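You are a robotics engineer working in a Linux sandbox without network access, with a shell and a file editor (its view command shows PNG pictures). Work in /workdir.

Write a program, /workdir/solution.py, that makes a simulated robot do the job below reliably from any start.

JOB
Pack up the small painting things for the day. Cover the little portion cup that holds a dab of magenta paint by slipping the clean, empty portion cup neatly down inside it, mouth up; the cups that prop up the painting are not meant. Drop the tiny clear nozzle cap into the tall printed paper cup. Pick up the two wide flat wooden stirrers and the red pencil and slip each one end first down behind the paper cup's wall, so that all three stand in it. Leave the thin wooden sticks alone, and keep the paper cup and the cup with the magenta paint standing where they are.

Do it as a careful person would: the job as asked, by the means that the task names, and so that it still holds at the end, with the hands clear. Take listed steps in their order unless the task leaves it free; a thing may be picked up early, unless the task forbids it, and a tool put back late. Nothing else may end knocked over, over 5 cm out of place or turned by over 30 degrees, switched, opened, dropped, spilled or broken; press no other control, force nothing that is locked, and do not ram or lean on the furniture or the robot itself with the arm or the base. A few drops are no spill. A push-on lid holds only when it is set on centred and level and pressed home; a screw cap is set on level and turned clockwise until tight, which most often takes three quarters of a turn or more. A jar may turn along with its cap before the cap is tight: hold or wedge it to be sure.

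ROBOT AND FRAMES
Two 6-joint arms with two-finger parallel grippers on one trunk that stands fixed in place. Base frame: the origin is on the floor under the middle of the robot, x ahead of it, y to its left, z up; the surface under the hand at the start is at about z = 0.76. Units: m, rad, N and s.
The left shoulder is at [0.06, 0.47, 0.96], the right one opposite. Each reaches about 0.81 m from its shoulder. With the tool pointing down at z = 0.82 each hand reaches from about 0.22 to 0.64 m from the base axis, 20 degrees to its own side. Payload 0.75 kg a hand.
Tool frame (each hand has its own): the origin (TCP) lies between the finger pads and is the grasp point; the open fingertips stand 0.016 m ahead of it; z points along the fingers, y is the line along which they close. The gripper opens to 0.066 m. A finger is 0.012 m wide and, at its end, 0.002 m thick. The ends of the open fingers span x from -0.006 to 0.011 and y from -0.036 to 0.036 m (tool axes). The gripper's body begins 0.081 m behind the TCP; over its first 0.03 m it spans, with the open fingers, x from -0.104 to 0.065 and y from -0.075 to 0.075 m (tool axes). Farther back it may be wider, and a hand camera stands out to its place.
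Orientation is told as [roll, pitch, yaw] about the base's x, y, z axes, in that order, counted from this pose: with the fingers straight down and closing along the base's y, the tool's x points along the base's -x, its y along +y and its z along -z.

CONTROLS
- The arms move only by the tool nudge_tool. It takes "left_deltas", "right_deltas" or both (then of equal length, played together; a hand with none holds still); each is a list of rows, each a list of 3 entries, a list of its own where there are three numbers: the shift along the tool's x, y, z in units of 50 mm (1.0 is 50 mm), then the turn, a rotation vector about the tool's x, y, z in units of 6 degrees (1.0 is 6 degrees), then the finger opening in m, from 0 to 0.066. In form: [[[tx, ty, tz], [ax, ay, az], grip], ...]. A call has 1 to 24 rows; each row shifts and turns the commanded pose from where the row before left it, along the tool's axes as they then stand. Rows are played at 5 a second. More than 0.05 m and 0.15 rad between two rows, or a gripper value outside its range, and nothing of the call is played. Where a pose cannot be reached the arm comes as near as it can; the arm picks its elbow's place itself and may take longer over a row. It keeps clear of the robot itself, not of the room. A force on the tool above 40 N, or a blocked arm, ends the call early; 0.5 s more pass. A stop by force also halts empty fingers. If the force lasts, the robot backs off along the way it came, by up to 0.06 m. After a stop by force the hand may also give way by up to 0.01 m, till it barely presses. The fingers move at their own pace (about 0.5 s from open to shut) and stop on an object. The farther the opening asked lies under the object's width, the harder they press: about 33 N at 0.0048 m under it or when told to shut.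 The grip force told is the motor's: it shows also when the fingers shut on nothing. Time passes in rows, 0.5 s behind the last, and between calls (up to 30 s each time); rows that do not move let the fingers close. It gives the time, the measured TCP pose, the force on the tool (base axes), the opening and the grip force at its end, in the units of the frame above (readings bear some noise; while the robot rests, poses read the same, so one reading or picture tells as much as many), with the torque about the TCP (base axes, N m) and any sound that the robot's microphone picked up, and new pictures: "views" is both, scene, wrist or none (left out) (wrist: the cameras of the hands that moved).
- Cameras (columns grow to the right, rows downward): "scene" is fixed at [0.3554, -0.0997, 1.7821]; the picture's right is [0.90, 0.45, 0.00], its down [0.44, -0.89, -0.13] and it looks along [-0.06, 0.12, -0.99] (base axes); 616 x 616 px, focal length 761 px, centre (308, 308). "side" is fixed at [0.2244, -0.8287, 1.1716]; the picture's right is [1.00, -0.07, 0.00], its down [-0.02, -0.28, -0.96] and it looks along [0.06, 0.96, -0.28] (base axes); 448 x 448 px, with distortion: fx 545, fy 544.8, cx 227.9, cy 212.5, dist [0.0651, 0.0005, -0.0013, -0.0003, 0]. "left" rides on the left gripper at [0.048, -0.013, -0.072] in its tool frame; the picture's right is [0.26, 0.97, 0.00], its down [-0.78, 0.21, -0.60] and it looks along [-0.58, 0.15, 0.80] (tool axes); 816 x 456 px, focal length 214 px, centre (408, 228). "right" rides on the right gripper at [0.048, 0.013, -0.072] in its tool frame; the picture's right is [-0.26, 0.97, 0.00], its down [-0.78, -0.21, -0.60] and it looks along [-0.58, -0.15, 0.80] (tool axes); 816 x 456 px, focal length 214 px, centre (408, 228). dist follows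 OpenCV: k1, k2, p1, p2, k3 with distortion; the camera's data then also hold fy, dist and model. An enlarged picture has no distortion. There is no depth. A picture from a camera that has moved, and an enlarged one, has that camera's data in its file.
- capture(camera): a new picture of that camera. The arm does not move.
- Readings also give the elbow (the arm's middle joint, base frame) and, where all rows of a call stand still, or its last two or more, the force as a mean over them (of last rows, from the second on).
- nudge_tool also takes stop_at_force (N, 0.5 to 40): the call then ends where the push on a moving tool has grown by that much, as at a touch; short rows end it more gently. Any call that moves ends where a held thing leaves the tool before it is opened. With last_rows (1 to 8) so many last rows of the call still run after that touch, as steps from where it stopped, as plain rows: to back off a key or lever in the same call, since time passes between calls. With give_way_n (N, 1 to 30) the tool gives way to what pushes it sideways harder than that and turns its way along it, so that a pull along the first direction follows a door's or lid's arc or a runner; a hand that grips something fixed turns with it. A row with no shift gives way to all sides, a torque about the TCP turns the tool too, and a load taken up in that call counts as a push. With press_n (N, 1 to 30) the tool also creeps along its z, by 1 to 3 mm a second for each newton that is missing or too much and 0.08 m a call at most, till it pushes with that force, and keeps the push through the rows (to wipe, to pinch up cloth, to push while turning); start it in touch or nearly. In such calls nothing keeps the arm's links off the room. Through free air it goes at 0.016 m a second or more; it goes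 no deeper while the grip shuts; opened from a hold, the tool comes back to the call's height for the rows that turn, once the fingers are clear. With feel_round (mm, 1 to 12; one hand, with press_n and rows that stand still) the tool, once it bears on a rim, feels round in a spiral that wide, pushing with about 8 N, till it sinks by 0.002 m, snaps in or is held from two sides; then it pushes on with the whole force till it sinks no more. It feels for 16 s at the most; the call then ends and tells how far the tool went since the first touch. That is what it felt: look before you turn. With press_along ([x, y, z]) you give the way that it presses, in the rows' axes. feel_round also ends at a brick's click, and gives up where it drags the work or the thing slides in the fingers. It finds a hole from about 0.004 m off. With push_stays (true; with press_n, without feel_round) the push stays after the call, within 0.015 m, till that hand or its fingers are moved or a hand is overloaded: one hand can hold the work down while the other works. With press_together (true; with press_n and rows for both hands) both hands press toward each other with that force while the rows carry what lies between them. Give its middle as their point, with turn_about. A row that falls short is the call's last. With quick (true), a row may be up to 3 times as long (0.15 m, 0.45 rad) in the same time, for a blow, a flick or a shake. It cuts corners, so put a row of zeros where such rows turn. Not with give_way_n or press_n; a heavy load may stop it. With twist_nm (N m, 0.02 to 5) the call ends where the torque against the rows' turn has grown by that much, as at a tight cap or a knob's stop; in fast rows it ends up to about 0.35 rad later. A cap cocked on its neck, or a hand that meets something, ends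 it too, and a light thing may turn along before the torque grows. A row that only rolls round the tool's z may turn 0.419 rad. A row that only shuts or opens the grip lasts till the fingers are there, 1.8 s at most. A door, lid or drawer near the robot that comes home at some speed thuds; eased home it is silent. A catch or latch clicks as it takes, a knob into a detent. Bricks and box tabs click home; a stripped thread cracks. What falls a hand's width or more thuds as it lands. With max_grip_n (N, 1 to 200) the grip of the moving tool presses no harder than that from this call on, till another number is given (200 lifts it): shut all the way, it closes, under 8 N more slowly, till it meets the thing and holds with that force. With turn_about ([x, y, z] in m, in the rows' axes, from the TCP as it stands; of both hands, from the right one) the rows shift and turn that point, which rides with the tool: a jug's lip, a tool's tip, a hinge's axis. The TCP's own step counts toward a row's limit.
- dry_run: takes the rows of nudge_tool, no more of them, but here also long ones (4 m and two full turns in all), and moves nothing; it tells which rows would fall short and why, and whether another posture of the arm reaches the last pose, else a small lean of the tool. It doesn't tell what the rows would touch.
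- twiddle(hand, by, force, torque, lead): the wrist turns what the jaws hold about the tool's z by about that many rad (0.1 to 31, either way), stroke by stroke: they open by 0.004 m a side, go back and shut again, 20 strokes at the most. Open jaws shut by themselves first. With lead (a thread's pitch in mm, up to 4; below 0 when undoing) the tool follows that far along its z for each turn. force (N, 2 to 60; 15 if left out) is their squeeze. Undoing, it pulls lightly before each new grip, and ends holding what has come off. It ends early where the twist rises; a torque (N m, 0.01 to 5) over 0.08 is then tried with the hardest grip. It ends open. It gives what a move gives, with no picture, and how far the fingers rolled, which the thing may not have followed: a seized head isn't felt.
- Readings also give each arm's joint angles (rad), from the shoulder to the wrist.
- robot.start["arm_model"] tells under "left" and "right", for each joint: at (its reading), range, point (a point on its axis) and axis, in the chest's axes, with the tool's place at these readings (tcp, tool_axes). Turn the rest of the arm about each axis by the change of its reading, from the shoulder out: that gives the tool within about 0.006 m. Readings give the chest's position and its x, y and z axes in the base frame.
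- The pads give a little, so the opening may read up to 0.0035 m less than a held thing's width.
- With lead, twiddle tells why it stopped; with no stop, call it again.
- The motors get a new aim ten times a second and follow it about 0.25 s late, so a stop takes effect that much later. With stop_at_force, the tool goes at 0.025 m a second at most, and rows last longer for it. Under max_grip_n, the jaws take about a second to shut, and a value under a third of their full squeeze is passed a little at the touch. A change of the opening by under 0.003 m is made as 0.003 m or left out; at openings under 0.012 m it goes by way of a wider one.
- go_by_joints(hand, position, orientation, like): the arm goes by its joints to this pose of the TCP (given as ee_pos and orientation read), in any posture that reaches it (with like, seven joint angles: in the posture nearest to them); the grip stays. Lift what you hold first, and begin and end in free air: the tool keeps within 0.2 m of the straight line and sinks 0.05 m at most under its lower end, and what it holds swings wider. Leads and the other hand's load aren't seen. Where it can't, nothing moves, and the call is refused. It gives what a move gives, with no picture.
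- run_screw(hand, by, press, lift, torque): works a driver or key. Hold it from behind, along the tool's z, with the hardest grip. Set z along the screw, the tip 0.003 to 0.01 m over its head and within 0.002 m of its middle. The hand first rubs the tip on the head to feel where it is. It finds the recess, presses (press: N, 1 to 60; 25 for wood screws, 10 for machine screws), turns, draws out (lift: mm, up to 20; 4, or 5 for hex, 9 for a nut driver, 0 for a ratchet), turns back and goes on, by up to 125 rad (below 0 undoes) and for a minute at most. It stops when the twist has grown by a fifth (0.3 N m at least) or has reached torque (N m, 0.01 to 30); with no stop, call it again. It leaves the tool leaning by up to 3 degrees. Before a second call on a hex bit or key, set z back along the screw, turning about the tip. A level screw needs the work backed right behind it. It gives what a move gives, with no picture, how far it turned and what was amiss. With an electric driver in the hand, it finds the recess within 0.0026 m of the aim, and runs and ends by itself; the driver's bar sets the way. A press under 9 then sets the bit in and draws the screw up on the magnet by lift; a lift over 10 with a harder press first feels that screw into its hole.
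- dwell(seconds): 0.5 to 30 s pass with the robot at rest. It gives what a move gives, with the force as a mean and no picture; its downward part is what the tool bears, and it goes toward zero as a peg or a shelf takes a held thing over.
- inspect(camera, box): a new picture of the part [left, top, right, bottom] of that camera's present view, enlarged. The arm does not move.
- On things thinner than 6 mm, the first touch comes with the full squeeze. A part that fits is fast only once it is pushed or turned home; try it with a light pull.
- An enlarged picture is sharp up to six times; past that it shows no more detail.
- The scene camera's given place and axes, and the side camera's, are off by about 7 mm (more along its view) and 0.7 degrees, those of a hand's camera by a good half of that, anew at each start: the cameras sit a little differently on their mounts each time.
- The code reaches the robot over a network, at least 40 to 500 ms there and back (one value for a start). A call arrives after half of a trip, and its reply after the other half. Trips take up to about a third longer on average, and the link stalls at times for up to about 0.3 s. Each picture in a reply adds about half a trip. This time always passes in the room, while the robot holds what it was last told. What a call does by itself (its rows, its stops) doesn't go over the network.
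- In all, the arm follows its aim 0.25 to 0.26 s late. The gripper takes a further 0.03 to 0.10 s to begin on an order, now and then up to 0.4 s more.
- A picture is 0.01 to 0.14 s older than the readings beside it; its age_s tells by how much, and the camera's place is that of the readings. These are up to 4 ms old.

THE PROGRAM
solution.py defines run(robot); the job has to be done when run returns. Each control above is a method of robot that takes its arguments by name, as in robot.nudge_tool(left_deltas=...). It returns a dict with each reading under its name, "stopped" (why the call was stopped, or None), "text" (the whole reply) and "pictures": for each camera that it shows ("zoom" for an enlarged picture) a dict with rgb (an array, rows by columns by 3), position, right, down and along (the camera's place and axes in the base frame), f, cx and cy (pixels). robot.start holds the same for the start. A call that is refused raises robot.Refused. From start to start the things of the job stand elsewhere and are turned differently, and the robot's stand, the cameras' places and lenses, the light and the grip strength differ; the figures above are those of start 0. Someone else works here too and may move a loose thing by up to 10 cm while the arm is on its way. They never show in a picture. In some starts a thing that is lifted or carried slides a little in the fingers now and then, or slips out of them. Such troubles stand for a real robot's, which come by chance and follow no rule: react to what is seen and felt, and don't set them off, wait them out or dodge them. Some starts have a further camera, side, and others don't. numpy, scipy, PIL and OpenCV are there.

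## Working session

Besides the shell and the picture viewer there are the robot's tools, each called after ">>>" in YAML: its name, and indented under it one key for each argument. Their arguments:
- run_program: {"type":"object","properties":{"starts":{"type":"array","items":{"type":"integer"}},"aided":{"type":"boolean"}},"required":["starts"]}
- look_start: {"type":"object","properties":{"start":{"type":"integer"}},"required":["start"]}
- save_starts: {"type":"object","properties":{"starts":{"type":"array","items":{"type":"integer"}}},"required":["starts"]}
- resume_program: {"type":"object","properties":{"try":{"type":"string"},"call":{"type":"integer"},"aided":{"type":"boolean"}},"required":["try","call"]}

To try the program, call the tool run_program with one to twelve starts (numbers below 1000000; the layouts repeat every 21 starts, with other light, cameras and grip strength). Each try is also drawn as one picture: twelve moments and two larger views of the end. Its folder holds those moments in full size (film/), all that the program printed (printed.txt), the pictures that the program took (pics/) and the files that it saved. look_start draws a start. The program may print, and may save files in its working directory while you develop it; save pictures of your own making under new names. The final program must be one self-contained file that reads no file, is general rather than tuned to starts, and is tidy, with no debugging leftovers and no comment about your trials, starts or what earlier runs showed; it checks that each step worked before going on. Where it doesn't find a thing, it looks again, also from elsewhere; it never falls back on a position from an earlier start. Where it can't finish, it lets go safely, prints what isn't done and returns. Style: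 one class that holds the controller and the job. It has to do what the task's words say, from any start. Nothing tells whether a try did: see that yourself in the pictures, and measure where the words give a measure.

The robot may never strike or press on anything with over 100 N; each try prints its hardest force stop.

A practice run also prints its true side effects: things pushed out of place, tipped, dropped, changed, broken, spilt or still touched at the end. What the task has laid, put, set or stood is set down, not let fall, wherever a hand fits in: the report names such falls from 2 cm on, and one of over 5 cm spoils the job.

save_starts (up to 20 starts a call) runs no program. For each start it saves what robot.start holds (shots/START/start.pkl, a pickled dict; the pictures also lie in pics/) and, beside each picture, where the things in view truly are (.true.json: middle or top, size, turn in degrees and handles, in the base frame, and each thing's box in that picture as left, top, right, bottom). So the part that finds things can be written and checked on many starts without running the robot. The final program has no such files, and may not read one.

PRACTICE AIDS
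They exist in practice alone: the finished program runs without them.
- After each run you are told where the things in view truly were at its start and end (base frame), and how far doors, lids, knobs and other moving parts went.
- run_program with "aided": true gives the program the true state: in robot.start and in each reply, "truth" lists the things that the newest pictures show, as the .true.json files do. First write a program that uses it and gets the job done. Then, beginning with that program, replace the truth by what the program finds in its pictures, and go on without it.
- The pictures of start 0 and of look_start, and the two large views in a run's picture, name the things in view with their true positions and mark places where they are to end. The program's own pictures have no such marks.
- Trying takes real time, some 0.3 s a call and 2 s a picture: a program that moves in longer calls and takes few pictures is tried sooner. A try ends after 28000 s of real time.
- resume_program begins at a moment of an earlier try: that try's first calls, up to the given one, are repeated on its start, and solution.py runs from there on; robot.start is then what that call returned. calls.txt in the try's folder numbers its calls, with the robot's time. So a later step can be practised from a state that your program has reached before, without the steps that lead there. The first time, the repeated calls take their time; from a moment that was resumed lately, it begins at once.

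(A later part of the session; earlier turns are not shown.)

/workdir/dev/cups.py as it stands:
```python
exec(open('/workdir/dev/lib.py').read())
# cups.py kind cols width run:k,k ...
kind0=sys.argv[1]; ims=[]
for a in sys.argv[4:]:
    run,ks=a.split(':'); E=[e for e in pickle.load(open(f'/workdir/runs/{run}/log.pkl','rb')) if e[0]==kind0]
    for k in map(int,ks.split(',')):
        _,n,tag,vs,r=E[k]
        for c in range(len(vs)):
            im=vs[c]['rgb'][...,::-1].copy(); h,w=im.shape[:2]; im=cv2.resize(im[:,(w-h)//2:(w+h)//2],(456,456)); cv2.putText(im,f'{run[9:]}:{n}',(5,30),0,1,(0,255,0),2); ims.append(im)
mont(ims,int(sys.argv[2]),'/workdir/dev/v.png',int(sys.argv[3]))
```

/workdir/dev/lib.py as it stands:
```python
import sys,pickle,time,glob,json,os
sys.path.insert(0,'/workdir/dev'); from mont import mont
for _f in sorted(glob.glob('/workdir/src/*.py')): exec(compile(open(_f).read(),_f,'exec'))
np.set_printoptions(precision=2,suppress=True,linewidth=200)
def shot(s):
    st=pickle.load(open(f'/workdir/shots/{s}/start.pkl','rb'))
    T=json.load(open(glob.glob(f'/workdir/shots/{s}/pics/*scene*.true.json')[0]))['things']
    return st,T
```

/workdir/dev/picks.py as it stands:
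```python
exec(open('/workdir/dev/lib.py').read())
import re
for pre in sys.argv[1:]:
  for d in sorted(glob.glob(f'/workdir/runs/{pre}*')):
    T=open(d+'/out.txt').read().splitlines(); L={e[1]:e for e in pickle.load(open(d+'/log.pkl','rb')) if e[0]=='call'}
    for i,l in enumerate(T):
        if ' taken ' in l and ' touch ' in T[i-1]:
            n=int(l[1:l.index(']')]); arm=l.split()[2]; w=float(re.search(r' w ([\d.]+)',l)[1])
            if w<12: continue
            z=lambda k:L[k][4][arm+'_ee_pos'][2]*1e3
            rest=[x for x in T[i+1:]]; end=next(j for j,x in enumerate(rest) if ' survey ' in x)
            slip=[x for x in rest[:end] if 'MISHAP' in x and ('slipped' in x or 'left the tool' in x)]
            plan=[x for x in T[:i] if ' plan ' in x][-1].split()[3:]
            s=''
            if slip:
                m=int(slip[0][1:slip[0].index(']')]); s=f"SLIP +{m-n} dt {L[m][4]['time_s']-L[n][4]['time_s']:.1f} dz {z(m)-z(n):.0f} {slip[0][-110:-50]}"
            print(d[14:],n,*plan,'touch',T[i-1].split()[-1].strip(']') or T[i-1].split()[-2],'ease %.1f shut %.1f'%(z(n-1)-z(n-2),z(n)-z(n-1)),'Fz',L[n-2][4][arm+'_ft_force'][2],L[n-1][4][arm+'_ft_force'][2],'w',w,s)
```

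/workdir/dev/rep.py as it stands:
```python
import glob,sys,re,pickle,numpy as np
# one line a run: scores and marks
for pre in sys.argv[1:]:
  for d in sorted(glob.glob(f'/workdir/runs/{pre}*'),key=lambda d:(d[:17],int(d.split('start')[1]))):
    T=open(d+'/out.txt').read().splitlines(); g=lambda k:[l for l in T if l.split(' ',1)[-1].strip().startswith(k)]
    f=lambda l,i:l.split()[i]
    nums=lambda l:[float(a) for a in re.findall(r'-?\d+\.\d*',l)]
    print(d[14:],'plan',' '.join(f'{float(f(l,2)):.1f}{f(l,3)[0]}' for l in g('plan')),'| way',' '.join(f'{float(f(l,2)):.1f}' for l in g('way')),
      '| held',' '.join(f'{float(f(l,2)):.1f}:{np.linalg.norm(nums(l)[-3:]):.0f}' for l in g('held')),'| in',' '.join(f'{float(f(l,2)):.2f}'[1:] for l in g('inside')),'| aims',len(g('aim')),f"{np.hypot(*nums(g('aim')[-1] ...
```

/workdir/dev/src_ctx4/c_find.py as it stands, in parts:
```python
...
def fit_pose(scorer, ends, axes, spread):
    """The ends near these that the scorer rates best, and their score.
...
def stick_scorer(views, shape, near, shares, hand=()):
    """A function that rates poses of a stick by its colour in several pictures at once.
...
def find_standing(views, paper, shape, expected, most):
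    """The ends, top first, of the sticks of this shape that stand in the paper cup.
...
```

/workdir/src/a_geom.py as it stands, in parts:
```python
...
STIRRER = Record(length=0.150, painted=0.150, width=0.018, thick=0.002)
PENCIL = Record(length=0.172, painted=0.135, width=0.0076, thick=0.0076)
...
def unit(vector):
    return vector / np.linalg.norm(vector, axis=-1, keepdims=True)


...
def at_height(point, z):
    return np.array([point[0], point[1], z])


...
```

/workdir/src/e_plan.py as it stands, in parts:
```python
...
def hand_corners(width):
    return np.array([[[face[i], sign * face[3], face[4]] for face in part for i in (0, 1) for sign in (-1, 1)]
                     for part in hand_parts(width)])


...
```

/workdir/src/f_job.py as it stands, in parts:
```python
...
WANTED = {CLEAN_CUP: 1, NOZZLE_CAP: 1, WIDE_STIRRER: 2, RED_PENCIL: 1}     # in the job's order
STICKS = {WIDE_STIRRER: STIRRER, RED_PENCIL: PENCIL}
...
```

>>> run_program:
  starts: [21,22,29,30,31,32,33,34,35,36,37,38]
  aided: true

```text
start 21: the program ran to its end; ended at 435 s after 235 calls; force stops 0; side effects: none; picture: runs/018_start21/film.png
truly, at the start (base frame, m): clean portion cup middle [0.395, 0.032, 0.777], turned 85.0 degrees; clean portion cup middle [0.289, 0.059, 0.777], turned -141.0 degrees; nozzle cap middle [0.334, -0.04, 0.775], turned 0.0 degrees; paper cup middle [0.425, -0.057, 0.816], turned 87.0 degrees; wide stirrer middle [0.405, 0.16, 0.761], turned -177.0 degrees; wide stirrer middle [0.332, 0.117, 0.761], turned -3.0 degrees; pencil middle [0.391, -0.196, 0.764], turned -132.0 degrees
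truly, at the end (base frame, m): clean portion cup middle [0.288, 0.058, 0.799], turned 80.0 degrees; clean portion cup middle [0.289, 0.058, 0.777], turned -142.0 degrees; nozzle cap middle [0.419, -0.067, 0.772], turned -77.0 degrees; paper cup middle [0.425, -0.057, 0.816], turned 87.0 degrees; wide stirrer middle [0.421, -0.028, 0.838], turned 98.0 degrees; wide stirrer middle [0.455, -0.055, 0.838], turned -30.0 degrees; pencil middle [0.4, -0.037, 0.849], turned 137.0 degrees; lid middle [0.55, -0.45, 0.842], turned -90.0 degrees; black paint tub middle [0.55, -0.45, 0.803], turned -90.0 degrees
Setback: the nozzle cap is not where it was.

start 22: the program ran to its end; ended at 464 s after 234 calls; force stops 0; side effects: none; picture: runs/018_start22/film.png
truly, at the start (base frame, m): clean portion cup middle [0.506, 0.09, 0.777], turned 102.0 degrees; clean portion cup middle [0.401, 0.095, 0.777], turned 145.0 degrees; nozzle cap middle [0.368, -0.089, 0.775], turned 111.0 degrees; paper cup middle [0.506, -0.004, 0.816], turned 7.0 degrees; wide stirrer middle [0.484, 0.214, 0.761], turned 12.0 degrees; wide stirrer middle [0.44, 0.17, 0.761], turned 0.0 degrees; pencil middle [0.498, -0.12, 0.764], turned -154.0 degrees
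truly, at the end (base frame, m): clean portion cup middle [0.4, 0.096, 0.799], turned 103.0 degrees; clean portion cup middle [0.4, 0.097, 0.777], turned 145.0 degrees; nozzle cap middle [0.498, -0.008, 0.772], turned 131.0 degrees; paper cup middle [0.506, -0.003, 0.816], turned 8.0 degrees; wide stirrer middle [0.536, -0.002, 0.838], turned -40.0 degrees; wide stirrer middle [0.522, 0.022, 0.839], turned -143.0 degrees; pencil middle [0.533, 0.014, 0.849], turned 33.0 degrees

start 29: the program ran to its end; ended at 643 s after 282 calls; force stops 0; side effects: none; picture: runs/018_start29/film.png
truly, at the start (base frame, m): clean portion cup middle [0.46, 0.039, 0.777], turned 37.0 degrees; clean portion cup middle [0.333, 0.06, 0.777], turned -8.0 degrees; nozzle cap middle [0.322, -0.161, 0.775], turned 153.0 degrees; paper cup middle [0.47, -0.06, 0.816], turned -90.0 degrees; wide stirrer middle [0.448, 0.19, 0.761], turned 165.0 degrees; wide stirrer middle [0.39, 0.12, 0.761], turned 0.0 degrees; pencil middle [0.45, -0.19, 0.764], turned -90.0 degrees
truly, at the end (base frame, m): clean portion cup middle [0.333, 0.06, 0.799], turned 36.0 degrees; clean portion cup middle [0.333, 0.06, 0.777], turned -8.0 degrees; nozzle cap middle [0.486, -0.054, 0.78], turned -146.0 degrees; paper cup middle [0.47, -0.06, 0.816], turned -90.0 degrees; wide stirrer middle [0.494, -0.074, 0.836], turned -17.0 degrees; wide stirrer middle [0.475, -0.034, 0.84], turned 82.0 degrees; pencil middle [0.441, -0.077, 0.85], turned -144.0 degrees; lid middle [0.6, -0.45, 0.842], turned -90.0 degrees; black paint tub middle [0.6, -0.45, 0.803], turned -90.0 degrees
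Setback: the left arm stopped: stopped in row 5 (left hand): the held thing left the tool; the commanded pose is now the measured one.
Setback: the left arm stopped: stopped in row 6 (left hand): the held thing left the tool; the commanded pose is now the measured one.

start 30: the program ran to its end; ended at 422 s after 216 calls; force stops 0; side effects: none; picture: runs/018_start30/film.png
truly, at the start (base frame, m): clean portion cup middle [0.384, 0.042, 0.777], turned 137.0 degrees; clean portion cup middle [0.29, 0.026, 0.777], turned 24.0 degrees; nozzle cap middle [0.238, -0.091, 0.775], turned 147.0 degrees; paper cup middle [0.42, -0.06, 0.816], turned -90.0 degrees; wide stirrer middle [0.4, 0.17, 0.761], turned 0.0 degrees; wide stirrer middle [0.34, 0.12, 0.761], turned 0.0 degrees; pencil middle [0.4, -0.199, 0.764], turned 144.0 degrees; small riser cup middle [0.629, 0.103, 0.78], turned -90.0 degrees
truly, at the end (base frame, m): clean portion cup middle [0.29, 0.026, 0.799], turned 137.0 degrees; clean portion cup middle [0.29, 0.026, 0.777], turned 24.0 degrees; nozzle cap middle [0.435, -0.055, 0.78], turned 158.0 degrees; paper cup middle [0.42, -0.06, 0.816], turned -90.0 degrees; wide stirrer middle [0.409, -0.09, 0.838], turned -127.0 degrees; wide stirrer middle [0.392, -0.052, 0.837], turned 164.0 degrees; pencil middle [0.423, -0.091, 0.849], turned 105.0 degrees; lid middle [0.55, -0.45, 0.842], turned -90.0 degrees; black paint tub middle [0.55, -0.45, 0.803], turned -90.0 degrees

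start 31: the program ran to its end; ended at 502 s after 228 calls; force stops 0; side effects: none; picture: runs/018_start31/film.png
truly, at the start (base frame, m): clean portion cup middle [0.449, -0.014, 0.777], turned 147.0 degrees; clean portion cup middle [0.358, 0.003, 0.777], turned -89.0 degrees; nozzle cap middle [0.299, -0.151, 0.775], turned 160.0 degrees; paper cup middle [0.47, -0.11, 0.816], turned -90.0 degrees; wide stirrer middle [0.456, 0.133, 0.761], turned -179.0 degrees; wide stirrer middle [0.383, 0.063, 0.761], turned 178.0 degrees; pencil middle [0.45, -0.24, 0.764], turned -90.0 degrees
truly, at the end (base frame, m): clean portion cup middle [0.358, 0.003, 0.799], turned 165.0 degrees; clean portion cup middle [0.357, 0.003, 0.777], turned -89.0 degrees; nozzle cap middle [0.479, -0.095, 0.78], turned 136.0 degrees; paper cup middle [0.47, -0.11, 0.816], turned -90.0 degrees; wide stirrer middle [0.464, -0.082, 0.837], turned 68.0 degrees; wide stirrer middle [0.496, -0.121, 0.84], turned -23.0 degrees; pencil middle [0.456, -0.139, 0.849], turned -107.0 degrees; lid middle [0.6, -0.5, 0.842], turned -90.0 degrees; black paint tub middle [0.6, -0.5, 0.803], turned -90.0 degrees
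Setback: the pencil is not where it was.

start 32: the program ran to its end; ended at 432 s after 231 calls; force stops 0; side effects: none; picture: runs/018_start32/film.png
truly, at the start (base frame, m): clean portion cup middle [0.438, 0.036, 0.777], turned 88.0 degrees; clean portion cup middle [0.345, 0.044, 0.777], turned 107.0 degrees; nozzle cap middle [0.392, -0.133, 0.775], turned 16.0 degrees; paper cup middle [0.46, -0.047, 0.816], turned 1.0 degrees; wide stirrer middle [0.45, 0.17, 0.761], turned 0.0 degrees; wide stirrer middle [0.401, 0.113, 0.761], turned 168.0 degrees; pencil middle [0.45, -0.19, 0.764], turned -90.0 degrees; lid middle [0.6, -0.45, 0.842], turned -90.0 degrees
truly, at the end (base frame, m): clean portion cup middle [0.345, 0.044, 0.799], turned 86.0 degrees; clean portion cup middle [0.345, 0.044, 0.777], turned 108.0 degrees; nozzle cap middle [0.468, -0.03, 0.78], turned -1.0 degrees; paper cup middle [0.46, -0.047, 0.816], turned 1.0 degrees; wide stirrer middle [0.485, -0.056, 0.839], turned -178.0 degrees; wide stirrer middle [0.438, -0.033, 0.835], turned 123.0 degrees; pencil middle [0.466, -0.077, 0.848], turned -78.0 degrees; lid middle [0.6, -0.45, 0.842], turned -90.0 degrees; black paint tub middle [0.6, -0.45, 0.803], turned -90.0 degrees
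Setback: the nozzle cap is not where it was.

start 33: the program ran to its end; ended at 519 s after 295 calls; force stops 0; side effects: none; picture: runs/018_start33/film.png
truly, at the start (base frame, m): clean portion cup middle [0.445, 0.096, 0.777], turned 117.0 degrees; clean portion cup middle [0.334, 0.083, 0.777], turned -37.0 degrees; nozzle cap middle [0.328, -0.038, 0.775], turned -127.0 degrees; paper cup middle [0.47, -0.01, 0.816], turned -90.0 degrees; wide stirrer middle [0.45, 0.22, 0.761], turned 0.0 degrees; wide stirrer middle [0.372, 0.161, 0.761], turned 14.0 degrees; pencil middle [0.45, -0.14, 0.764], turned -90.0 degrees
truly, at the end (base frame, m): clean portion cup middle [0.335, 0.081, 0.799], turned 117.0 degrees; clean portion cup middle [0.335, 0.082, 0.777], turned -37.0 degrees; nozzle cap middle [0.467, -0.005, 0.772], turned -79.0 degrees; paper cup middle [0.47, -0.007, 0.816], turned -97.0 degrees; wide stirrer middle [0.479, -0.038, 0.839], turned -83.0 degrees; wide stirrer middle [0.456, -0.035, 0.838], turned 17.0 degrees; pencil middle [0.492, -0.031, 0.849], turned -36.0 degrees; lid middle [0.6, -0.4, 0.842], turned -90.0 degrees; black paint tub middle [0.6, -0.4, 0.803], turned -90.0 degrees
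Setback: the left arm stopped: stopped in row 9 (left hand): the held thing left the tool; the commanded pose is now the measured one.
Setback: the wide stirrer does not stay put in the fingers.
Setback: the left arm stopped: stopped in row 7 (left hand): the held thing left the tool; the commanded pose is now the measured one.

start 34: the program ran to its end; ended at 388 s after 207 calls; force stops 0; side effects: none; picture: runs/018_start34/film.png
truly, at the start (base frame, m): clean portion cup middle [0.45, 0.1, 0.777], turned -90.0 degrees; clean portion cup middle [0.383, 0.102, 0.777], turned 40.0 degrees; nozzle cap middle [0.334, 0.013, 0.775], turned 11.0 degrees; paper cup middle [0.463, 0.002, 0.816], turned -19.0 degrees; wide stirrer middle [0.45, 0.22, 0.761], turned 0.0 degrees; wide stirrer middle [0.39, 0.17, 0.761], turned 0.0 degrees; pencil middle [0.454, -0.117, 0.764], turned 164.0 degrees
truly, at the end (base frame, m): clean portion cup middle [0.383, 0.102, 0.799], turned -90.0 degrees; clean portion cup middle [0.383, 0.102, 0.777], turned 40.0 degrees; nozzle cap middle [0.462, 0.005, 0.772], turned -114.0 degrees; paper cup middle [0.463, 0.002, 0.816], turned -19.0 degrees; wide stirrer middle [0.44, -0.017, 0.839], turned 49.0 degrees; wide stirrer middle [0.472, 0.034, 0.839], turned 63.0 degrees; pencil middle [0.476, 0.03, 0.85], turned 60.0 degrees; lid middle [0.6, -0.4, 0.842], turned -90.0 degrees; black paint tub middle [0.6, -0.4, 0.803], turned -90.0 degrees

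start 35: the program ran to its end; ended at 997 s after 418 calls; force stops 0; side effects: none; picture: runs/018_start35/film.png
truly, at the start (base frame, m): clean portion cup middle [0.435, 0.08, 0.777], turned -65.0 degrees; clean portion cup middle [0.348, 0.071, 0.777], turned 60.0 degrees; nozzle cap middle [0.29, 0.042, 0.775], turned -154.0 degrees; paper cup middle [0.47, -0.01, 0.816], turned -90.0 degrees; wide stirrer middle [0.45, 0.22, 0.761], turned 0.0 degrees; wide stirrer middle [0.392, 0.167, 0.761], turned -163.0 degrees; pencil middle [0.45, -0.14, 0.764], turned -90.0 degrees
truly, at the end (base frame, m): clean portion cup middle [0.348, 0.071, 0.799], turned -65.0 degrees; clean portion cup middle [0.348, 0.071, 0.777], turned 60.0 degrees; nozzle cap middle [0.467, -0.018, 0.772], turned 143.0 degrees; paper cup middle [0.469, -0.01, 0.816], turned -88.0 degrees; wide stirrer middle [0.463, -0.022, 0.829], turned 53.0 degrees; wide stirrer middle [0.481, -0.039, 0.838], turned -90.0 degrees; pencil middle [0.44, 0.001, 0.849], turned 155.0 degrees; lid middle [0.6, -0.4, 0.842], turned -90.0 degrees; black paint tub middle [0.6, -0.4, 0.803], turned -90.0 degrees
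Setback: the left arm stopped: stopped in row 10 (left hand): the held thing left the tool; the commanded pose is now the measured one.
Setback: no wide stirrer is to be seen.
Setback: the wide stirrer is not where it was.
Setback: the wide stirrer is not where it was.
Setback: the wide stirrer is not where it was.
Setback: the wide stirrer is not where it was.
Setback: the wide stirrer is not where it was.
Setback: the wide stirrer is not where it was.
Setback: the wide stirrer is not where it was.
Not done: the wide stirrer is not packed.

start 36: the program ran to its end; ended at 421 s after 217 calls; force stops 0; side effects: none; picture: runs/018_start36/film.png
truly, at the start (base frame, m): clean portion cup middle [0.45, 0.05, 0.777], turned -90.0 degrees; clean portion cup middle [0.377, 0.054, 0.777], turned 84.0 degrees; nozzle cap middle [0.339, -0.027, 0.775], turned -110.0 degrees; paper cup middle [0.456, -0.044, 0.816], turned -23.0 degrees; wide stirrer middle [0.45, 0.17, 0.761], turned 0.0 degrees; wide stirrer middle [0.39, 0.12, 0.761], turned 0.0 degrees; pencil middle [0.472, -0.206, 0.764], turned -42.0 degrees
truly, at the end (base frame, m): clean portion cup middle [0.377, 0.054, 0.799], turned -91.0 degrees; clean portion cup middle [0.377, 0.054, 0.777], turned 85.0 degrees; nozzle cap middle [0.449, -0.045, 0.772], turned 134.0 degrees; paper cup middle [0.456, -0.044, 0.816], turned -23.0 degrees; wide stirrer middle [0.484, -0.055, 0.838], turned 161.0 degrees; wide stirrer middle [0.452, -0.072, 0.839], turned 90.0 degrees; pencil middle [0.48, -0.022, 0.85], turned 37.0 degrees; lid middle [0.6, -0.45, 0.842], turned -90.0 degrees; black paint tub middle [0.6, -0.45, 0.803], turned -90.0 degrees

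start 37: the program ran to its end; ended at 450 s after 236 calls; force stops 0; side effects: none; picture: runs/018_start37/film.png
truly, at the start (base frame, m): clean portion cup middle [0.396, 0.034, 0.777], turned -8.0 degrees; clean portion cup middle [0.305, 0.021, 0.777], turned -169.0 degrees; nozzle cap middle [0.322, -0.2, 0.775], turned 156.0 degrees; paper cup middle [0.393, -0.052, 0.816], turned 92.0 degrees; wide stirrer middle [0.4, 0.174, 0.761], turned 27.0 degrees; wide stirrer middle [0.34, 0.12, 0.761], turned 0.0 degrees; pencil middle [0.41, -0.203, 0.764], turned -76.0 degrees; small riser cup middle [0.629, 0.103, 0.78], turned -90.0 degrees
truly, at the end (base frame, m): clean portion cup middle [0.305, 0.022, 0.799], turned -8.0 degrees; clean portion cup middle [0.305, 0.022, 0.777], turned -169.0 degrees; nozzle cap middle [0.388, -0.033, 0.78], turned 139.0 degrees; paper cup middle [0.393, -0.052, 0.816], turned 92.0 degrees; wide stirrer middle [0.369, -0.04, 0.839], turned -14.0 degrees; wide stirrer middle [0.419, -0.063, 0.836], turned -22.0 degrees; pencil middle [0.369, -0.074, 0.85], turned -138.0 degrees; lid middle [0.55, -0.45, 0.842], turned -90.0 degrees; black paint tub middle [0.55, -0.45, 0.803], turned -90.0 degrees

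start 38: the program ran to its end; ended at 416 s after 214 calls; force stops 0; side effects: none; picture: runs/018_start38/film.png
truly, at the start (base frame, m): clean portion cup middle [0.456, 0.04, 0.777], turned 170.0 degrees; clean portion cup middle [0.337, 0.032, 0.777], turned 53.0 degrees; nozzle cap middle [0.391, 0.048, 0.775], turned 12.0 degrees; paper cup middle [0.47, -0.06, 0.816], turned -90.0 degrees; wide stirrer middle [0.444, 0.181, 0.761], turned 2.0 degrees; wide stirrer middle [0.38, 0.125, 0.761], turned -152.0 degrees; pencil middle [0.45, -0.19, 0.764], turned -90.0 degrees; small riser cup middle [0.679, 0.103, 0.78], turned -90.0 degrees
truly, at the end (base frame, m): clean portion cup middle [0.337, 0.032, 0.799], turned 169.0 degrees; clean portion cup middle [0.337, 0.032, 0.777], turned 53.0 degrees; nozzle cap middle [0.467, -0.058, 0.772], turned -132.0 degrees; paper cup middle [0.47, -0.059, 0.816], turned -89.0 degrees; wide stirrer middle [0.449, -0.085, 0.839], turned 36.0 degrees; wide stirrer middle [0.5, -0.057, 0.838], turned 162.0 degrees; pencil middle [0.485, -0.03, 0.85], turned 58.0 degrees; lid middle [0.6, -0.45, 0.842], turned -90.0 degrees; black paint tub middle [0.6, -0.45, 0.803], turned -90.0 degrees
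```

```bash
cd /workdir; python3 dev/rep.py 018; python3 dev/picks.py 018 | sed 's/topped: stop.*//' | grep -E "start(29|33|35)"; grep -v -E "settle|touch|learn" runs/018_start35/out.txt | cut -c1-200 | sed -n 28,62p
```

```text
018_start21 plan -0.0l -0.2r -0.5r -0.5l -0.6l -1.1r | way -0.5 -0.5 -1.0 | held 0.6:6 0.9:2 0.6:6 | in .14 .48 | aims 3 0.3 |  cup int cap rer rer cil
018_start22 plan -0.1l -0.4r -0.6l -0.7l -1.2r | way -0.6 -0.6 -1.1 | held 0.8:6 0.8:8 0.6:2 | in .52 | aims 5 0.5 |  cup int cap rer rer cil
018_start29 plan -0.1l -0.1r -0.6l -0.8l -1.5l -1.7l -0.7r | way -0.6 -1.1 -0.7 | held 0.7:4 0.8:1 0.7:7 | in .44 | aims 4 0.7 |  cup int cap rer rer cil
018_start30 plan -0.0l -0.1r -0.2l -0.2l -0.5r | way -0.2 -0.1 -0.2 -0.5 | held 0.7:14 0.8:0 0.6:4 1.0:1 | in .42 | aims 3 0.8 |  cup int cap rer rer cil
018_start31 plan -0.1l -0.1r -0.5l -1.0l -0.9r -1.0r | way -0.5 -0.9 -0.9 -0.8 | held 0.8:5 0.8:4 1.0:41 1.0:1 | in .50 | aims 3 0.4 |  cup int cap rer rer cil
018_start32 plan -0.0l -0.1r -0.2r -0.5l -0.5l -0.9r | way -0.5 -0.4 -0.5 -0.9 | held 0.9:9 0.8:2 0.8:2 0.9:3 | in .14 .47 | aims 3 0.6 |  cup int cap rer rer cil
018_start33 plan -0.0l -0.2r -0.6l -0.9l -1.3l -1.7l -1.2r | way -0.7 -0.8 -0.7 -0.9 -1.2 -1.2 -1.1 | held 0.9:9 0.9:10 0.9:8 0.9:8 0.8:10 0.8:10 0.8:3 | in .48 | aims 3 1.1 |  cup int cap rer rer cil
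018_start34 plan -0.0l -0.2l -0.7l -1.0l -1.3r | way -0.7 -0.9 -1.2 | held 0.7:4 0.8:2 0.6:5 | in .41 | aims 3 0.5 |  cup int cap rer rer cil
018_start35 plan -0.0l -0.2r -0.4l -0.4l -0.7r -0.8r -1.1r -1.2r -1.4r -1.4r -1.5r -0.9r | way -0.4 -0.4 -0.4 -0.9 | held 0.7:13 0.8:1 0.6:3 | in .41 | aims 3 0.5 |  cup int cap rer cil
018_start36 plan -0.0l -0.1r -0.9l -1.3l -1.2r | way -0.9 -1.2 -1.1 | held 0.8:2 0.6:2 1.0:3 | in .49 | aims 3 0.6 |  cup int cap rer rer cil
018_start37 plan -0.0l -0.1r -0.1l -0.3l -0.3r | way -0.1 -0.2 -0.2 -0.2 -0.3 | held 0.7:2 0.8:10 0.9:11 0.8:9 0.6:3 | in .48 | aims 4 0.7 |  cup int cap rer rer cil
018_start38 plan -0.0l -0.5l -0.9l -1.0l -1.1r | way -0.9 -1.0 -1.1 | held 0.8:8 0.8:2 0.6:2 | in .47 | aims 3 0.3 |  cup int cap rer rer cil
018_start29 125 left 1 1 0.0 touch 0.58 ease 0.1 shut 0.2 Fz 8.6 6.9 w 17.0 
018_start29 165 left 0 1 0.0 touch 0.98 ease 0.0 shut -0.2 Fz 9.1 6.8 w 17.0 SLIP +3 dt 5.5 dz 50 
018_start29 193 left 1 -1 0.0 touch 0.43 ease 0.0 shut 0.3 Fz 10.7 7.9 w 17.0 SLIP +2 dt 3.7 dz 19 
018_start29 215 left 1 -1 0.0 touch 0.43 ease 0.0 shut -0.2 Fz 11.0 6.0 w 17.3 
018_start33 116 left 0 -1 0.0 touch 0.44 ease 0.0 shut -0.4 Fz 12.9 6.2 w 17.2 SLIP +3 dt 4.9 dz 84 
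018_start33 143 left 0 1 0.0 touch 0.2 ease 0.1 shut 0.0 Fz 13.7 10.4 w 17.2 
018_start33 192 left 0 1 0.0 touch 0.36 ease 0.1 shut 0.0 Fz 14.4 8.5 w 17.2 SLIP +12 dt 17.7 dz 202 
018_start33 228 left 1 1 0.209 touch -0.27 ease 0.1 shut -0.4 Fz 11.7 8.6 w 17.2 
018_start35 120 left 0 1 0.0 touch -0.52 ease 0.1 shut 0.0 Fz 14.7 9.8 w 17.1 
018_start35 165 left 0 1 0.0 touch -0.19 ease 0.0 shut 0.0 Fz 11.0 7.7 w 17.1 SLIP +6 dt 13.1 dz 256 opped: stopped in row 10 (left hand): the held thing left th
[106] find_again wide stirrer 0.629 [[-0.27 -0.49  0.  ] [-0.26 -0.52  0.  ]]
[108] find_again wide stirrer 0.571 [[ 0.8  -0.59  0.  ] [ 0.81 -0.62  0.  ]]
[120] taken left [335.94 145.97 775.57] w 17.1 F [-0.5  2.2  7.8] 18.5
[123] lifted left [333.87 147.47 860.63] w 17.1 F [ -1.    0.8 -10.2] 18.4
[124] way -0.442 [-40.   7.] [11.49 -9.64 11.  ] [ 0.08 -0.99 -0.09]
[126] over left [ 492.86  -17.73 1022.45] w 17.1 F [-17.7  12.1   1. ] 18.2
[129] held 0.71 0.274 [[ 1.22 -1.49  0.64] [ 0.71 -2.72 12.53]]
[129] way -0.4 [-40.   7.] [11.49 -9.64 11.  ] [ 0.08 -0.98 -0.17]
[130] over left [ 493.94  -16.45 1022.92] w 17.1 F [-2.1  2.2 -9.3] 17.5
[133] held 0.815 0.812 [[0.1  0.16 0.49] [0.14 0.53 0.01]]
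[137] in left [492.24 -14.5  909.03] w 17.1 F [ 4.8 -3.7  4.7] 17.6
[148] survey 27 er cup[468 -11] tirrer[450 218] pencil[ 448 -147] | packed cup int cap rer 4.1
[148] plan -0.438 left 0 1 0.0
[152] find_again wide stirrer 0.635 [[-0.2  -0.04  0.  ] [-0.2   0.15  0.  ]]
[154] find_again wide stirrer 0.579 [[ 0.6  -0.4   0.  ] [ 0.6  -0.43  0.  ]]
[165] taken left [392.   219.89 775.79] w 17.1 F [0.2 0.5 5.4] 16.9
[168] lifted left [387.82 220.58 861.14] w 17.1 F [-2.6  1.9 -9.5] 16.9
[169] way -0.439 [-40.   7.] [11.49 -9.64 11.  ] [ 0.08 -0.99 -0.09]
[171] STOPPED stopped in row 10 (left hand): the held thing left the tool; the commanded pose is now the measured one
[171] MISHAP the left arm stopped: stopped in row 10 (left hand): the held thing left the tool; the commanded pose is now the measured one
[180] survey 24 er cup[468 -11] pencil[ 448 -147] | packed cup int cap rer 4.5
[204] MISHAP no wide stirrer is to be seen
[208] survey 26 er cup[468 -11] pencil[ 448 -147] | packed cup int cap rer 3.8
[220] plan -0.738 right 0 1 0.209
[224] find_again wide stirrer 0.0 [[0. 0. 0.] [0. 0. 0.]]
[224] MISHAP the wide stirrer is not where it was
[233] survey 23 er cup[467 -13] pencil[ 447 -149] | packed cup int cap rer 3.5
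[245] plan -0.799 right 1 1 0.209
[248] find_again wide stirrer 0.0 [[0. 0. 0.] [0. 0. 0.]]
[248] MISHAP the wide stirrer is not where it was
[256] survey 23 er cup[467 -12] pencil[ 447 -148] | packed cup int cap rer 3.9
[268] plan -1.097 right 0 -1 0.209
[271] find_again wide stirrer 0.0 [[0. 0. 0.] [0. 0. 0.]]
[271] MISHAP the wide stirrer is not where it was
[279] survey 27 er cup[467 -12] pencil[ 447 -148] | packed cup int cap rer 3.9
```

```bash
cd /workdir; grep -v -E "settle|touch|learn" runs/018_start33/out.txt | cut -c1-200 | sed -n 28,75p; python3 dev/cups.py cup 6 300 018_start35:0,1,3,11
```

```text
[103] find_again wide stirrer 0.973 [[-0.4   0.42  0.  ] [-0.41  0.93  0.  ]]
[105] find_again wide stirrer 0.973 [[ 0.4   0.12  0.  ] [ 0.4  -0.32  0.  ]]
[116] taken left [387.51 223.67 776.1 ] w 17.2 F [0.2 0.3 8.9] 16.7
[119] STOPPED stopped in row 9 (left hand): the held thing left the tool; the commanded pose is now the measured one
[119] MISHAP the left arm stopped: stopped in row 9 (left hand): the held thing left the tool; the commanded pose is now the measured one
[127] survey 27 er cup[465  -6] tirrer[365 164] tirrer[426 233] pencil[ 446 -141] | packed cup int cap 4.6
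[127] plan -0.885 left 0 1 0.0
[130] find_again wide stirrer 0.643 [[-0.66  0.12  0.  ] [-0.91  0.96  0.  ]]
[132] find_again wide stirrer 0.592 [[ 0.27 -0.19  0.  ] [ 0.53 -1.08  0.  ]]
[143] taken left [369.33 216.02 776.3 ] w 17.2 F [ 5.2 -3.6  9.9] 16.7
[146] lifted left [366.33 217.42 861.25] w 17.2 F [  0.9   0.5 -10.2] 16.3
[147] way -0.739 [-80.   7.] [  2.6  -14.77  11.  ] [-0.09 -0.99 -0.12]
[150] over left [ 471.83  -22.64 1021.75] w 17.2 F [-16.3  11.1   1.7] 16.5
[153] held 0.89 0.715 [[ 1.62 -0.21  0.15] [ 1.32 -0.97 -9.02]]
[153] way -0.799 [-60.   7.] [  7.5  -12.99  11.  ] [ 0.   -1.   -0.04]
[155] over left [ 480.37  -19.68 1023.53] w 17.2 F [-1.9  0.  -6.7] 16.2
[158] held 0.91 0.805 [[-0.11  0.44 -0.75] [ 0.18  0.64  9.84]]
[158] way -0.7 [-80.   7.] [  2.6  -14.77  11.  ] [-0.09 -0.99 -0.13]
[160] over left [ 471.05  -22.82 1023.04] w 17.2 F [-17.5  11.3   0.3] 16.3
[163] held 0.872 0.715 [[ 0.29 -0.95  1.16] [ 0.08 -2.1  -7.95]]
[163] MISHAP the wide stirrer does not stay put in the fingers
[175] survey 25 er cup[465  -6] tirrer[365 164] tirrer[426 233] pencil[ 446 -142] | packed cup int cap 4.1
[175] plan -1.334 left 0 1 0.0
[179] find_again wide stirrer 0.648 [[-0.68  0.24  0.  ] [-0.67  0.2   0.  ]]
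[181] find_again wide stirrer 0.587 [[-0.    0.01  0.  ] [ 0.01 -0.04  0.  ]]
[192] taken left [306.24 149.13 776.46] w 17.2 F [-0.5  1.7  7.7] 16.4
[195] lifted left [303.98 151.33 859.91] w 17.2 F [ 1.4 -1.2 -9.6] 16.7
[196] way -0.942 [-80.   7.] [  2.6  -14.77  11.  ] [-0.09 -0.99 -0.12]
[199] over left [ 472.    -22.59 1023.39] w 17.2 F [-17.4  12.2   0.8] 15.9
[202] held 0.889 0.727 [[ 3.92  0.39 -0.17] [ 3.79  0.87 -6.93]]
[204] STOPPED stopped in row 7 (left hand): the held thing left the tool; the commanded pose is now the measured one
[204] MISHAP the left arm stopped: stopped in row 7 (left hand): the held thing left the tool; the commanded pose is now the measured one
[213] survey 25 er cup[464  -6] tirrer[426 233] pencil[ 446 -141] | packed cup int cap rer 4.0
[213] plan -1.722 left 1 1 0.209
[217] find_again wide stirrer 0.797 [[0.08 0.44 0.  ] [0.08 0.44 0.  ]]
[219] find_again wide stirrer 0.672 [[ 0.41 -0.71  0.  ] [ 0.41 -0.71  0.  ]]
[228] taken left [486.09 252.32 775.87] w 17.2 F [ 8.9 -2.9  9.8] 15.9
[231] lifted left [483.52 253.15 857.62] w 17.2 F [ 1.9 -0.7 -8.1] 16.5
[232] way -1.236 [-60.   7.] [  7.5  -12.99  11.  ] [-0.02 -0.95 -0.31]
[234] over left [ 480.47  -18.25 1026.61] w 17.2 F [-15.5  12.4   0.6] 15.7
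[237] held 0.849 0.78 [[ 2.53  0.42  1.7 ] [ 4.45 -1.06 -9.19]]
[237] way -1.158 [-60.   7.] [  7.5  -12.99  11.  ] [-0.01 -0.97 -0.24]
[238] over left [ 480.06  -18.36 1025.8 ] w 17.2 F [-0.3 -0.9  3.5] 16.1
[241] held 0.784 0.74 [[ 0.    0.28  0.16] [-1.74  0.57 10.2 ]]
[244] in left [480.66 -17.98 911.22] w 17.2 F [-3.8  1.4  3. ] 15.7
[255] survey 19 er cup[466  -7] pencil[ 446 -141] | packed cup int cap rer rer 3.9
[255] plan -1.212 right 0 1 0.209
[259] find_again pencil 0.806 [[-0.4  -0.6   0.  ] [-0.38 -0.6   0.  ]]Traceback (most recent call last):
  File "/workdir/dev/cups.py", line 7, in <module>
    _,n,tag,vs,r=E[k]
                 ~^^^
IndexError: list index out of range
```

View /workdir/dev/v.png

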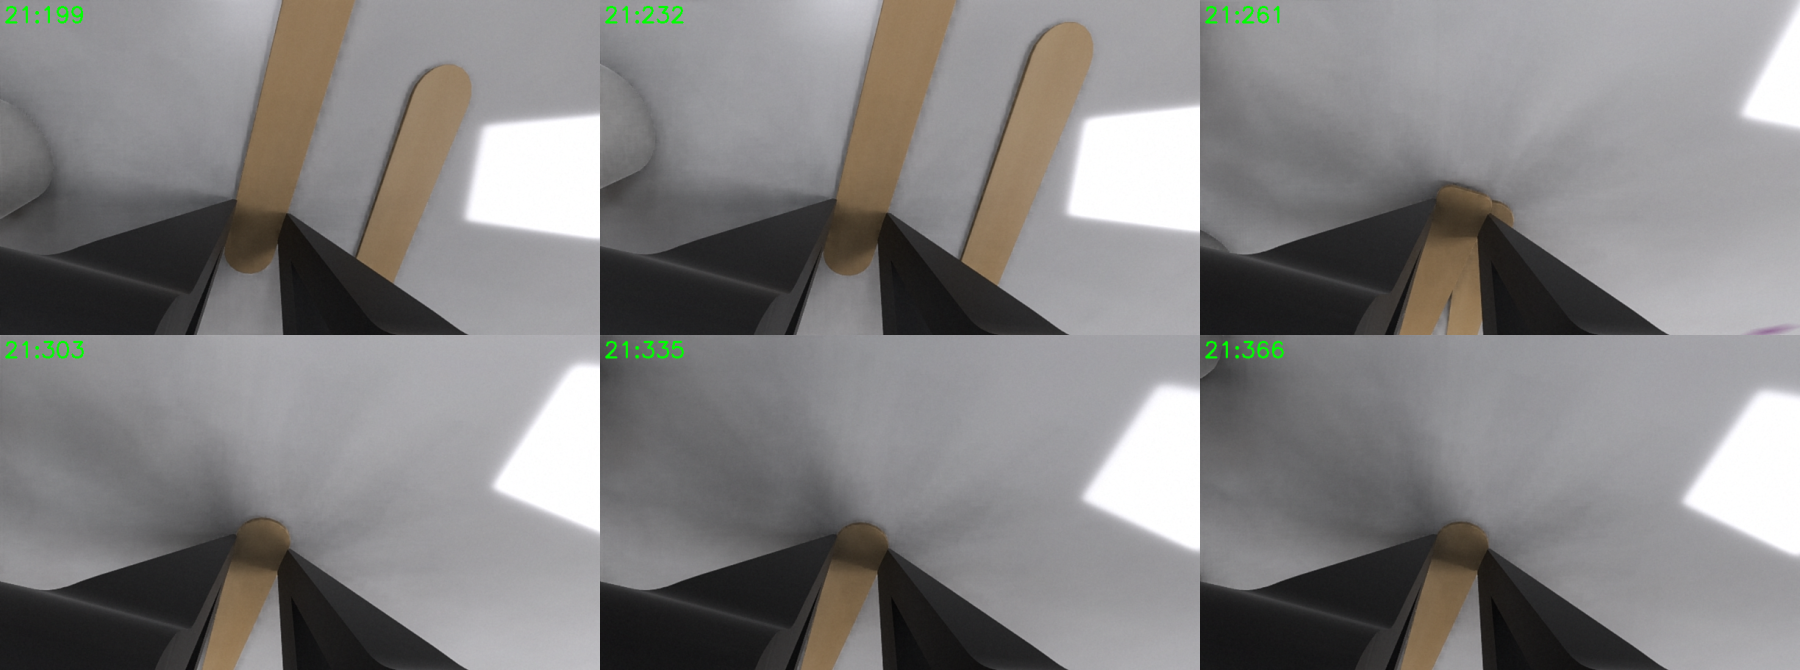

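```bash
cd /workdir; cat > dev/t26.py <<'EOF'
exec(open('/workdir/dev/lib.py').read())
for run in sys.argv[1:]:
  for kind,n,tag,vs,r in pickle.load(open(f'/workdir/runs/{run}/log.pkl','rb')):
    if kind!='held': continue
    views=[Record(**v) for v in vs]; shape=PENCIL if r['name']=='pencil' else STIRRER
    place,axes=r['place'],r['axes']; ends=place+r['load']@axes.T
    shares = np.linspace(0.02 if shape is PENCIL else 0.005, shape.length - 0.03, 20) / shape.length
    sc=stick_scorer(views, shape, ends.mean(0), shares, place+hand_corners(shape.width)@axes.T)
    tp=[t for t in r['truth'] if t['name']=='paper cup'][0]; off=at_height(r['paper'][0]-tp['centre'],0)
    T=[t for t in r['truth'] if t['name']==r['name'] and t['centre'][2]>0.9][0]; c=np.array(T['centre'])+off
    found, score = fit_pose(sc, ends[::-1], axes,[0.003, 0.002, 0.003, 0.015, 0.1, 0.015])
    tilt=lambda e:round(np.degrees(np.arccos(abs(unit(e[1]-e[0])[2]))),1)
    print(run,n,'true mid in tool',(c-place)@axes*1e3,'believed',r['load'].mean(0)*1e3,'found',(found.mean(0)-place)@axes*1e3,'tilt',T['tilt'],T['yaw'],tilt(ends),tilt(found),'off',off[:2]*1e3)
EOF
python3 dev/t26.py 018_start33 018_start37 018_start35 018_start31;  python3 dev/cups.py cup 6 300 018_start35:0,1,3,10
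```

```text
018_start33 153 true mid in tool [59.4  -0.05 15.76] believed [58.99  0.   15.2 ] found [60.23 -0.49 10.89] tilt 84 100.0 6.8 10.1 off [-5.16  3.55]
018_start33 158 true mid in tool [59.02 -0.22 15.34] believed [60.46 -0.59 10.77] found [60.46 -0.07 15.33] tilt 88 139.0 7.0 4.0 off [-5.16  3.55]
018_start33 163 true mid in tool [59.61 -0.01 15.36] believed [60.49 -0.05 15.32] found [60.91 -1.19 11.93] tilt 83 94.0 6.9 10.4 off [-5.16  3.55]
018_start33 202 true mid in tool [61.84 -0.28 17.3 ] believed [59.94  0.   15.59] found [63.78  0.67 12.02] tilt 84 102.0 6.9 9.4 off [-5.42  3.75]
018_start33 237 true mid in tool [57.85 -0.68 27.94] believed [58.29  0.   27.78] found [61.79 -0.87 24.5 ] tilt 83 -68.0 7.2 11.2 off [-5.68  3.74]
018_start33 241 true mid in tool [57.71 -1.03 28.15] believed [61.78 -0.32 24.03] found [60.9   0.11 29.22] tilt 87 -51.0 7.2 3.9 off [-5.68  3.74]
018_start33 281 true mid in tool [75.53 -4.42 30.99] believed [70.17  0.   28.35] found [71.67 -1.47 28.64] tilt 85 -57.0 7.3 6.8 off [-4.4   0.67]
018_start37 135 true mid in tool [60.23 -0.97 27.18] believed [58.36  0.   28.86] found [59.14 -0.34 27.68] tilt 75 -18.0 15.0 15.7 off [-7.   -0.95]
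018_start37 172 true mid in tool [58.81  0.42 29.22] believed [57.89  0.   28.91] found [60.42  0.96 24.68] tilt 88 -19.0 7.3 9.5 off [-6.97 -1.45]
018_start37 176 true mid in tool [60.16 -1.11 29.02] believed [60.39  0.94 24.7 ] found [63.83 -0.05 21.88] tilt 92 -50.0 7.5 9.4 off [-6.97 -1.45]
018_start37 181 true mid in tool [59.   -0.56 29.16] believed [59.41  1.25 29.74] found [60.82  1.83 25.13] tilt 88 -17.0 7.0 9.3 off [-6.97 -1.45]
018_start37 220 true mid in tool [77.68 -0.29 13.28] believed [70.72  0.   11.7 ] found [73.18  0.68 11.4 ] tilt 96 -135.0 6.9 6.6 off [-6.03 -1.87]
018_start35 129 true mid in tool [62.06 -0.54 20.14] believed [59.52  0.   14.7 ] found [60.47 -2.17 21.27] tilt 92 24.0 7.1 5.3 off [-1.54 -1.32]
018_start35 133 true mid in tool [60.63 -0.6  20.  ] believed [60.49 -2.11 21.29] found [60.66 -1.82 21.49] tilt 87 -26.0 7.0 7.0 off [-1.54 -1.32]
018_start35 404 true mid in tool [76.42  0.95  9.62] believed [69.91  0.   10.41] found [70.63  0.34  8.81] tilt 97 153.0 6.6 5.6 off [-2.86 -2.53]
018_start31 119 true mid in tool [57.73 -0.81 26.78] believed [56.38  0.   29.6 ] found [56.   -0.48 31.2 ] tilt 92 160.0 7.0 8.0 off [-4.13  6.31]
018_start31 159 true mid in tool [-54.46   1.02  28.41] believed [-53.23   0.    29.75] found [-53.36   1.23  31.71] tilt 87 -15.0 6.9 7.1 off [-3.6   5.67]
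018_start31 210 true mid in tool [-69.91  -1.23  31.33] believed [-66.22   0.    12.92] found [-66.89  -1.16  34.33] tilt 92 -87.0 6.9 15.8 off [-3.75  5.03]
018_start31 214 true mid in tool [-70.24  -1.61  31.96] believed [-66.83  -1.14  34.42] found [-68.14  -0.89  34.58] tilt 86 -134.0 6.9 6.9 off [-3.75  5.03]
```

View /workdir/dev/v.png

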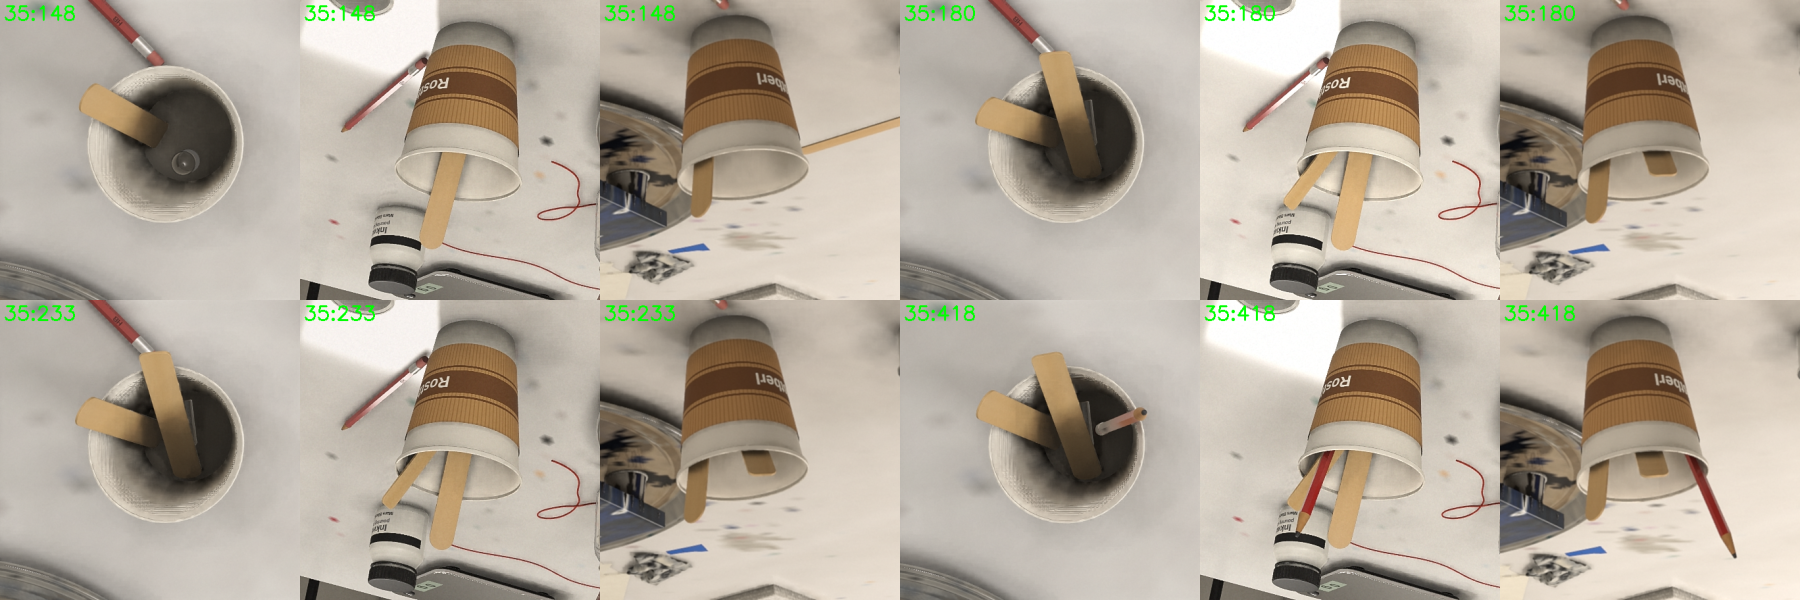

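```bash
cd /workdir; cat > dev/mkcup.py <<'EOF'
exec(open('/workdir/dev/lib.py').read())
out=[]
for d in sorted(glob.glob('/workdir/runs/01[3-9]*')+glob.glob('/workdir/runs/02*')):
    last=None
    for k,n,tag,vs,r in pickle.load(open(d+'/log.pkl','rb')):
        if k!='cup' or not r['truth']: continue
        tr=[x for x in r['truth'] if x['name'] in STICKS and x['centre'][2]>0.8]
        key=sorted((x['name'],tuple(np.round(np.array(x['centre'])*200))) for x in tr)
        if key==last: continue
        last=key; tp=[t for t in r['truth'] if t['name']=='paper cup'][0]; off=at_height(r['paper'][0]-tp['centre'],0)
        f=f'/workdir/dev/cupdata/{d[14:]}_{n}.pkl'; os.makedirs('/workdir/dev/cupdata',exist_ok=True)
        pickle.dump((vs,r['paper'],[(x['name'],x['centre']+off) for x in tr]),open(f,'wb'))
EOF
python3 dev/mkcup.py; ls dev/cupdata | wc -l; cat > dev/t27.py <<'EOF'
exec(open('/workdir/dev/lib.py').read())
if len(sys.argv)>2: exec(open(sys.argv[2]).read())
SC=[]; _fp=fit_pose
def fit_pose(*a):
    r=_fp(*a); SC.append(r[1]); return r[0],9
def one(f):
    vs,pe,tr=pickle.load(open(f,'rb')); views=[Record(**v) for v in vs]; paper=Record(ends=pe); res=[]
    for name,shape in STICKS.items():
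        T=[c for nm,c in tr if nm==name]; SC.clear()
        F=find_standing(views,paper,shape,0,min(len(T)+1,WANTED[name]))
        for k,(e,s) in enumerate(zip(F,SC)):
            res.append((name[-3:],k,k<len(T),round(s,2),int(min([np.linalg.norm(e.mean(0)-c) for c in T],default=0)*1e3),f[21:-4]))
    return res
from multiprocessing import Pool
with Pool(2) as p: R=sum(p.map(one,sorted(glob.glob('/workdir/dev/cupdata/*'))[::int(sys.argv[1])]),[])
for key in sorted({r[:3] for r in R}):
    X=sorted([r for r in R if r[:3]==key],key=lambda r:r[3]*(1 if key[2] else -1))
    print(key,len(X),'median',X[len(X)//2][3],[(r[3],r[4],r[5].replace('_start','.')) for r in X[:7]], 'err90',np.percentile([r[4] for r in X],[50,90]))
EOF
time OMP_NUM_THREADS=1 OPENBLAS_NUM_THREADS=1 python3 dev/t27.py 1
```

```text
111
('cil', 0, False) 76 median 0.04 [(0.1, 0, '017.25_126'), (0.1, 0, '017.25_161'), (0.1, 0, '018.32_160'), (0.1, 0, '018.32_195'), (0.09, 0, '014.12_124'), (0.09, 0, '014.12_167'), (0.08, 0, '015.19_166')] err90 [0. 0.]
('cil', 0, True) 35 median 0.91 [(0.29, 2, '018.34_207'), (0.49, 3, '015.19_288'), (0.58, 4, '016.4_687'), (0.61, 7, '018.29_282'), (0.73, 5, '016.2_688'), (0.75, 5, '017.22_321'), (0.8, 3, '014.16_224')] err90 [4. 6.]
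('rer', 0, False) 7 median 0.05 [(0.07, 0, '018.33_127'), (0.05, 0, '013.10_140'), (0.05, 0, '015.18_175'), (0.05, 0, '015.19_166'), (0.05, 0, '017.21_210'), (0.04, 0, '015.20_153'), (0.04, 0, '016.0_254')] err90 [0. 0.]
('rer', 0, True) 104 median 0.81 [(0.59, 6, '016.0_300'), (0.61, 3, '017.21_487'), (0.61, 4, '017.25_126'), (0.62, 9, '015.20_226'), (0.62, 7, '015.20_262'), (0.63, 2, '017.21_287'), (0.63, 12, '017.24_129')] err90 [4.  8.7]
('rer', 1, False) 36 median 0.19 [(0.69, 20, '013.9_154'), (0.65, 18, '015.18_215'), (0.64, 20, '015.19_209'), (0.59, 19, '016.2_471'), (0.37, 23, '014.13_185'), (0.35, 19, '014.15_146'), (0.34, 18, '017.23_142')] err90 [19. 24.]
('rer', 1, True) 68 median 0.71 [(0.15, 21, '016.4_515'), (0.31, 13, '016.0_343'), (0.38, 7, '018.38_214'), (0.48, 7, '016.0_390'), (0.53, 14, '018.35_418'), (0.55, 8, '018.35_180'), (0.56, 13, '014.12_206')] err90 [ 5.5 13. ]
real	1m36.500s
user	2m29.408s
sys	0m10.701s
```

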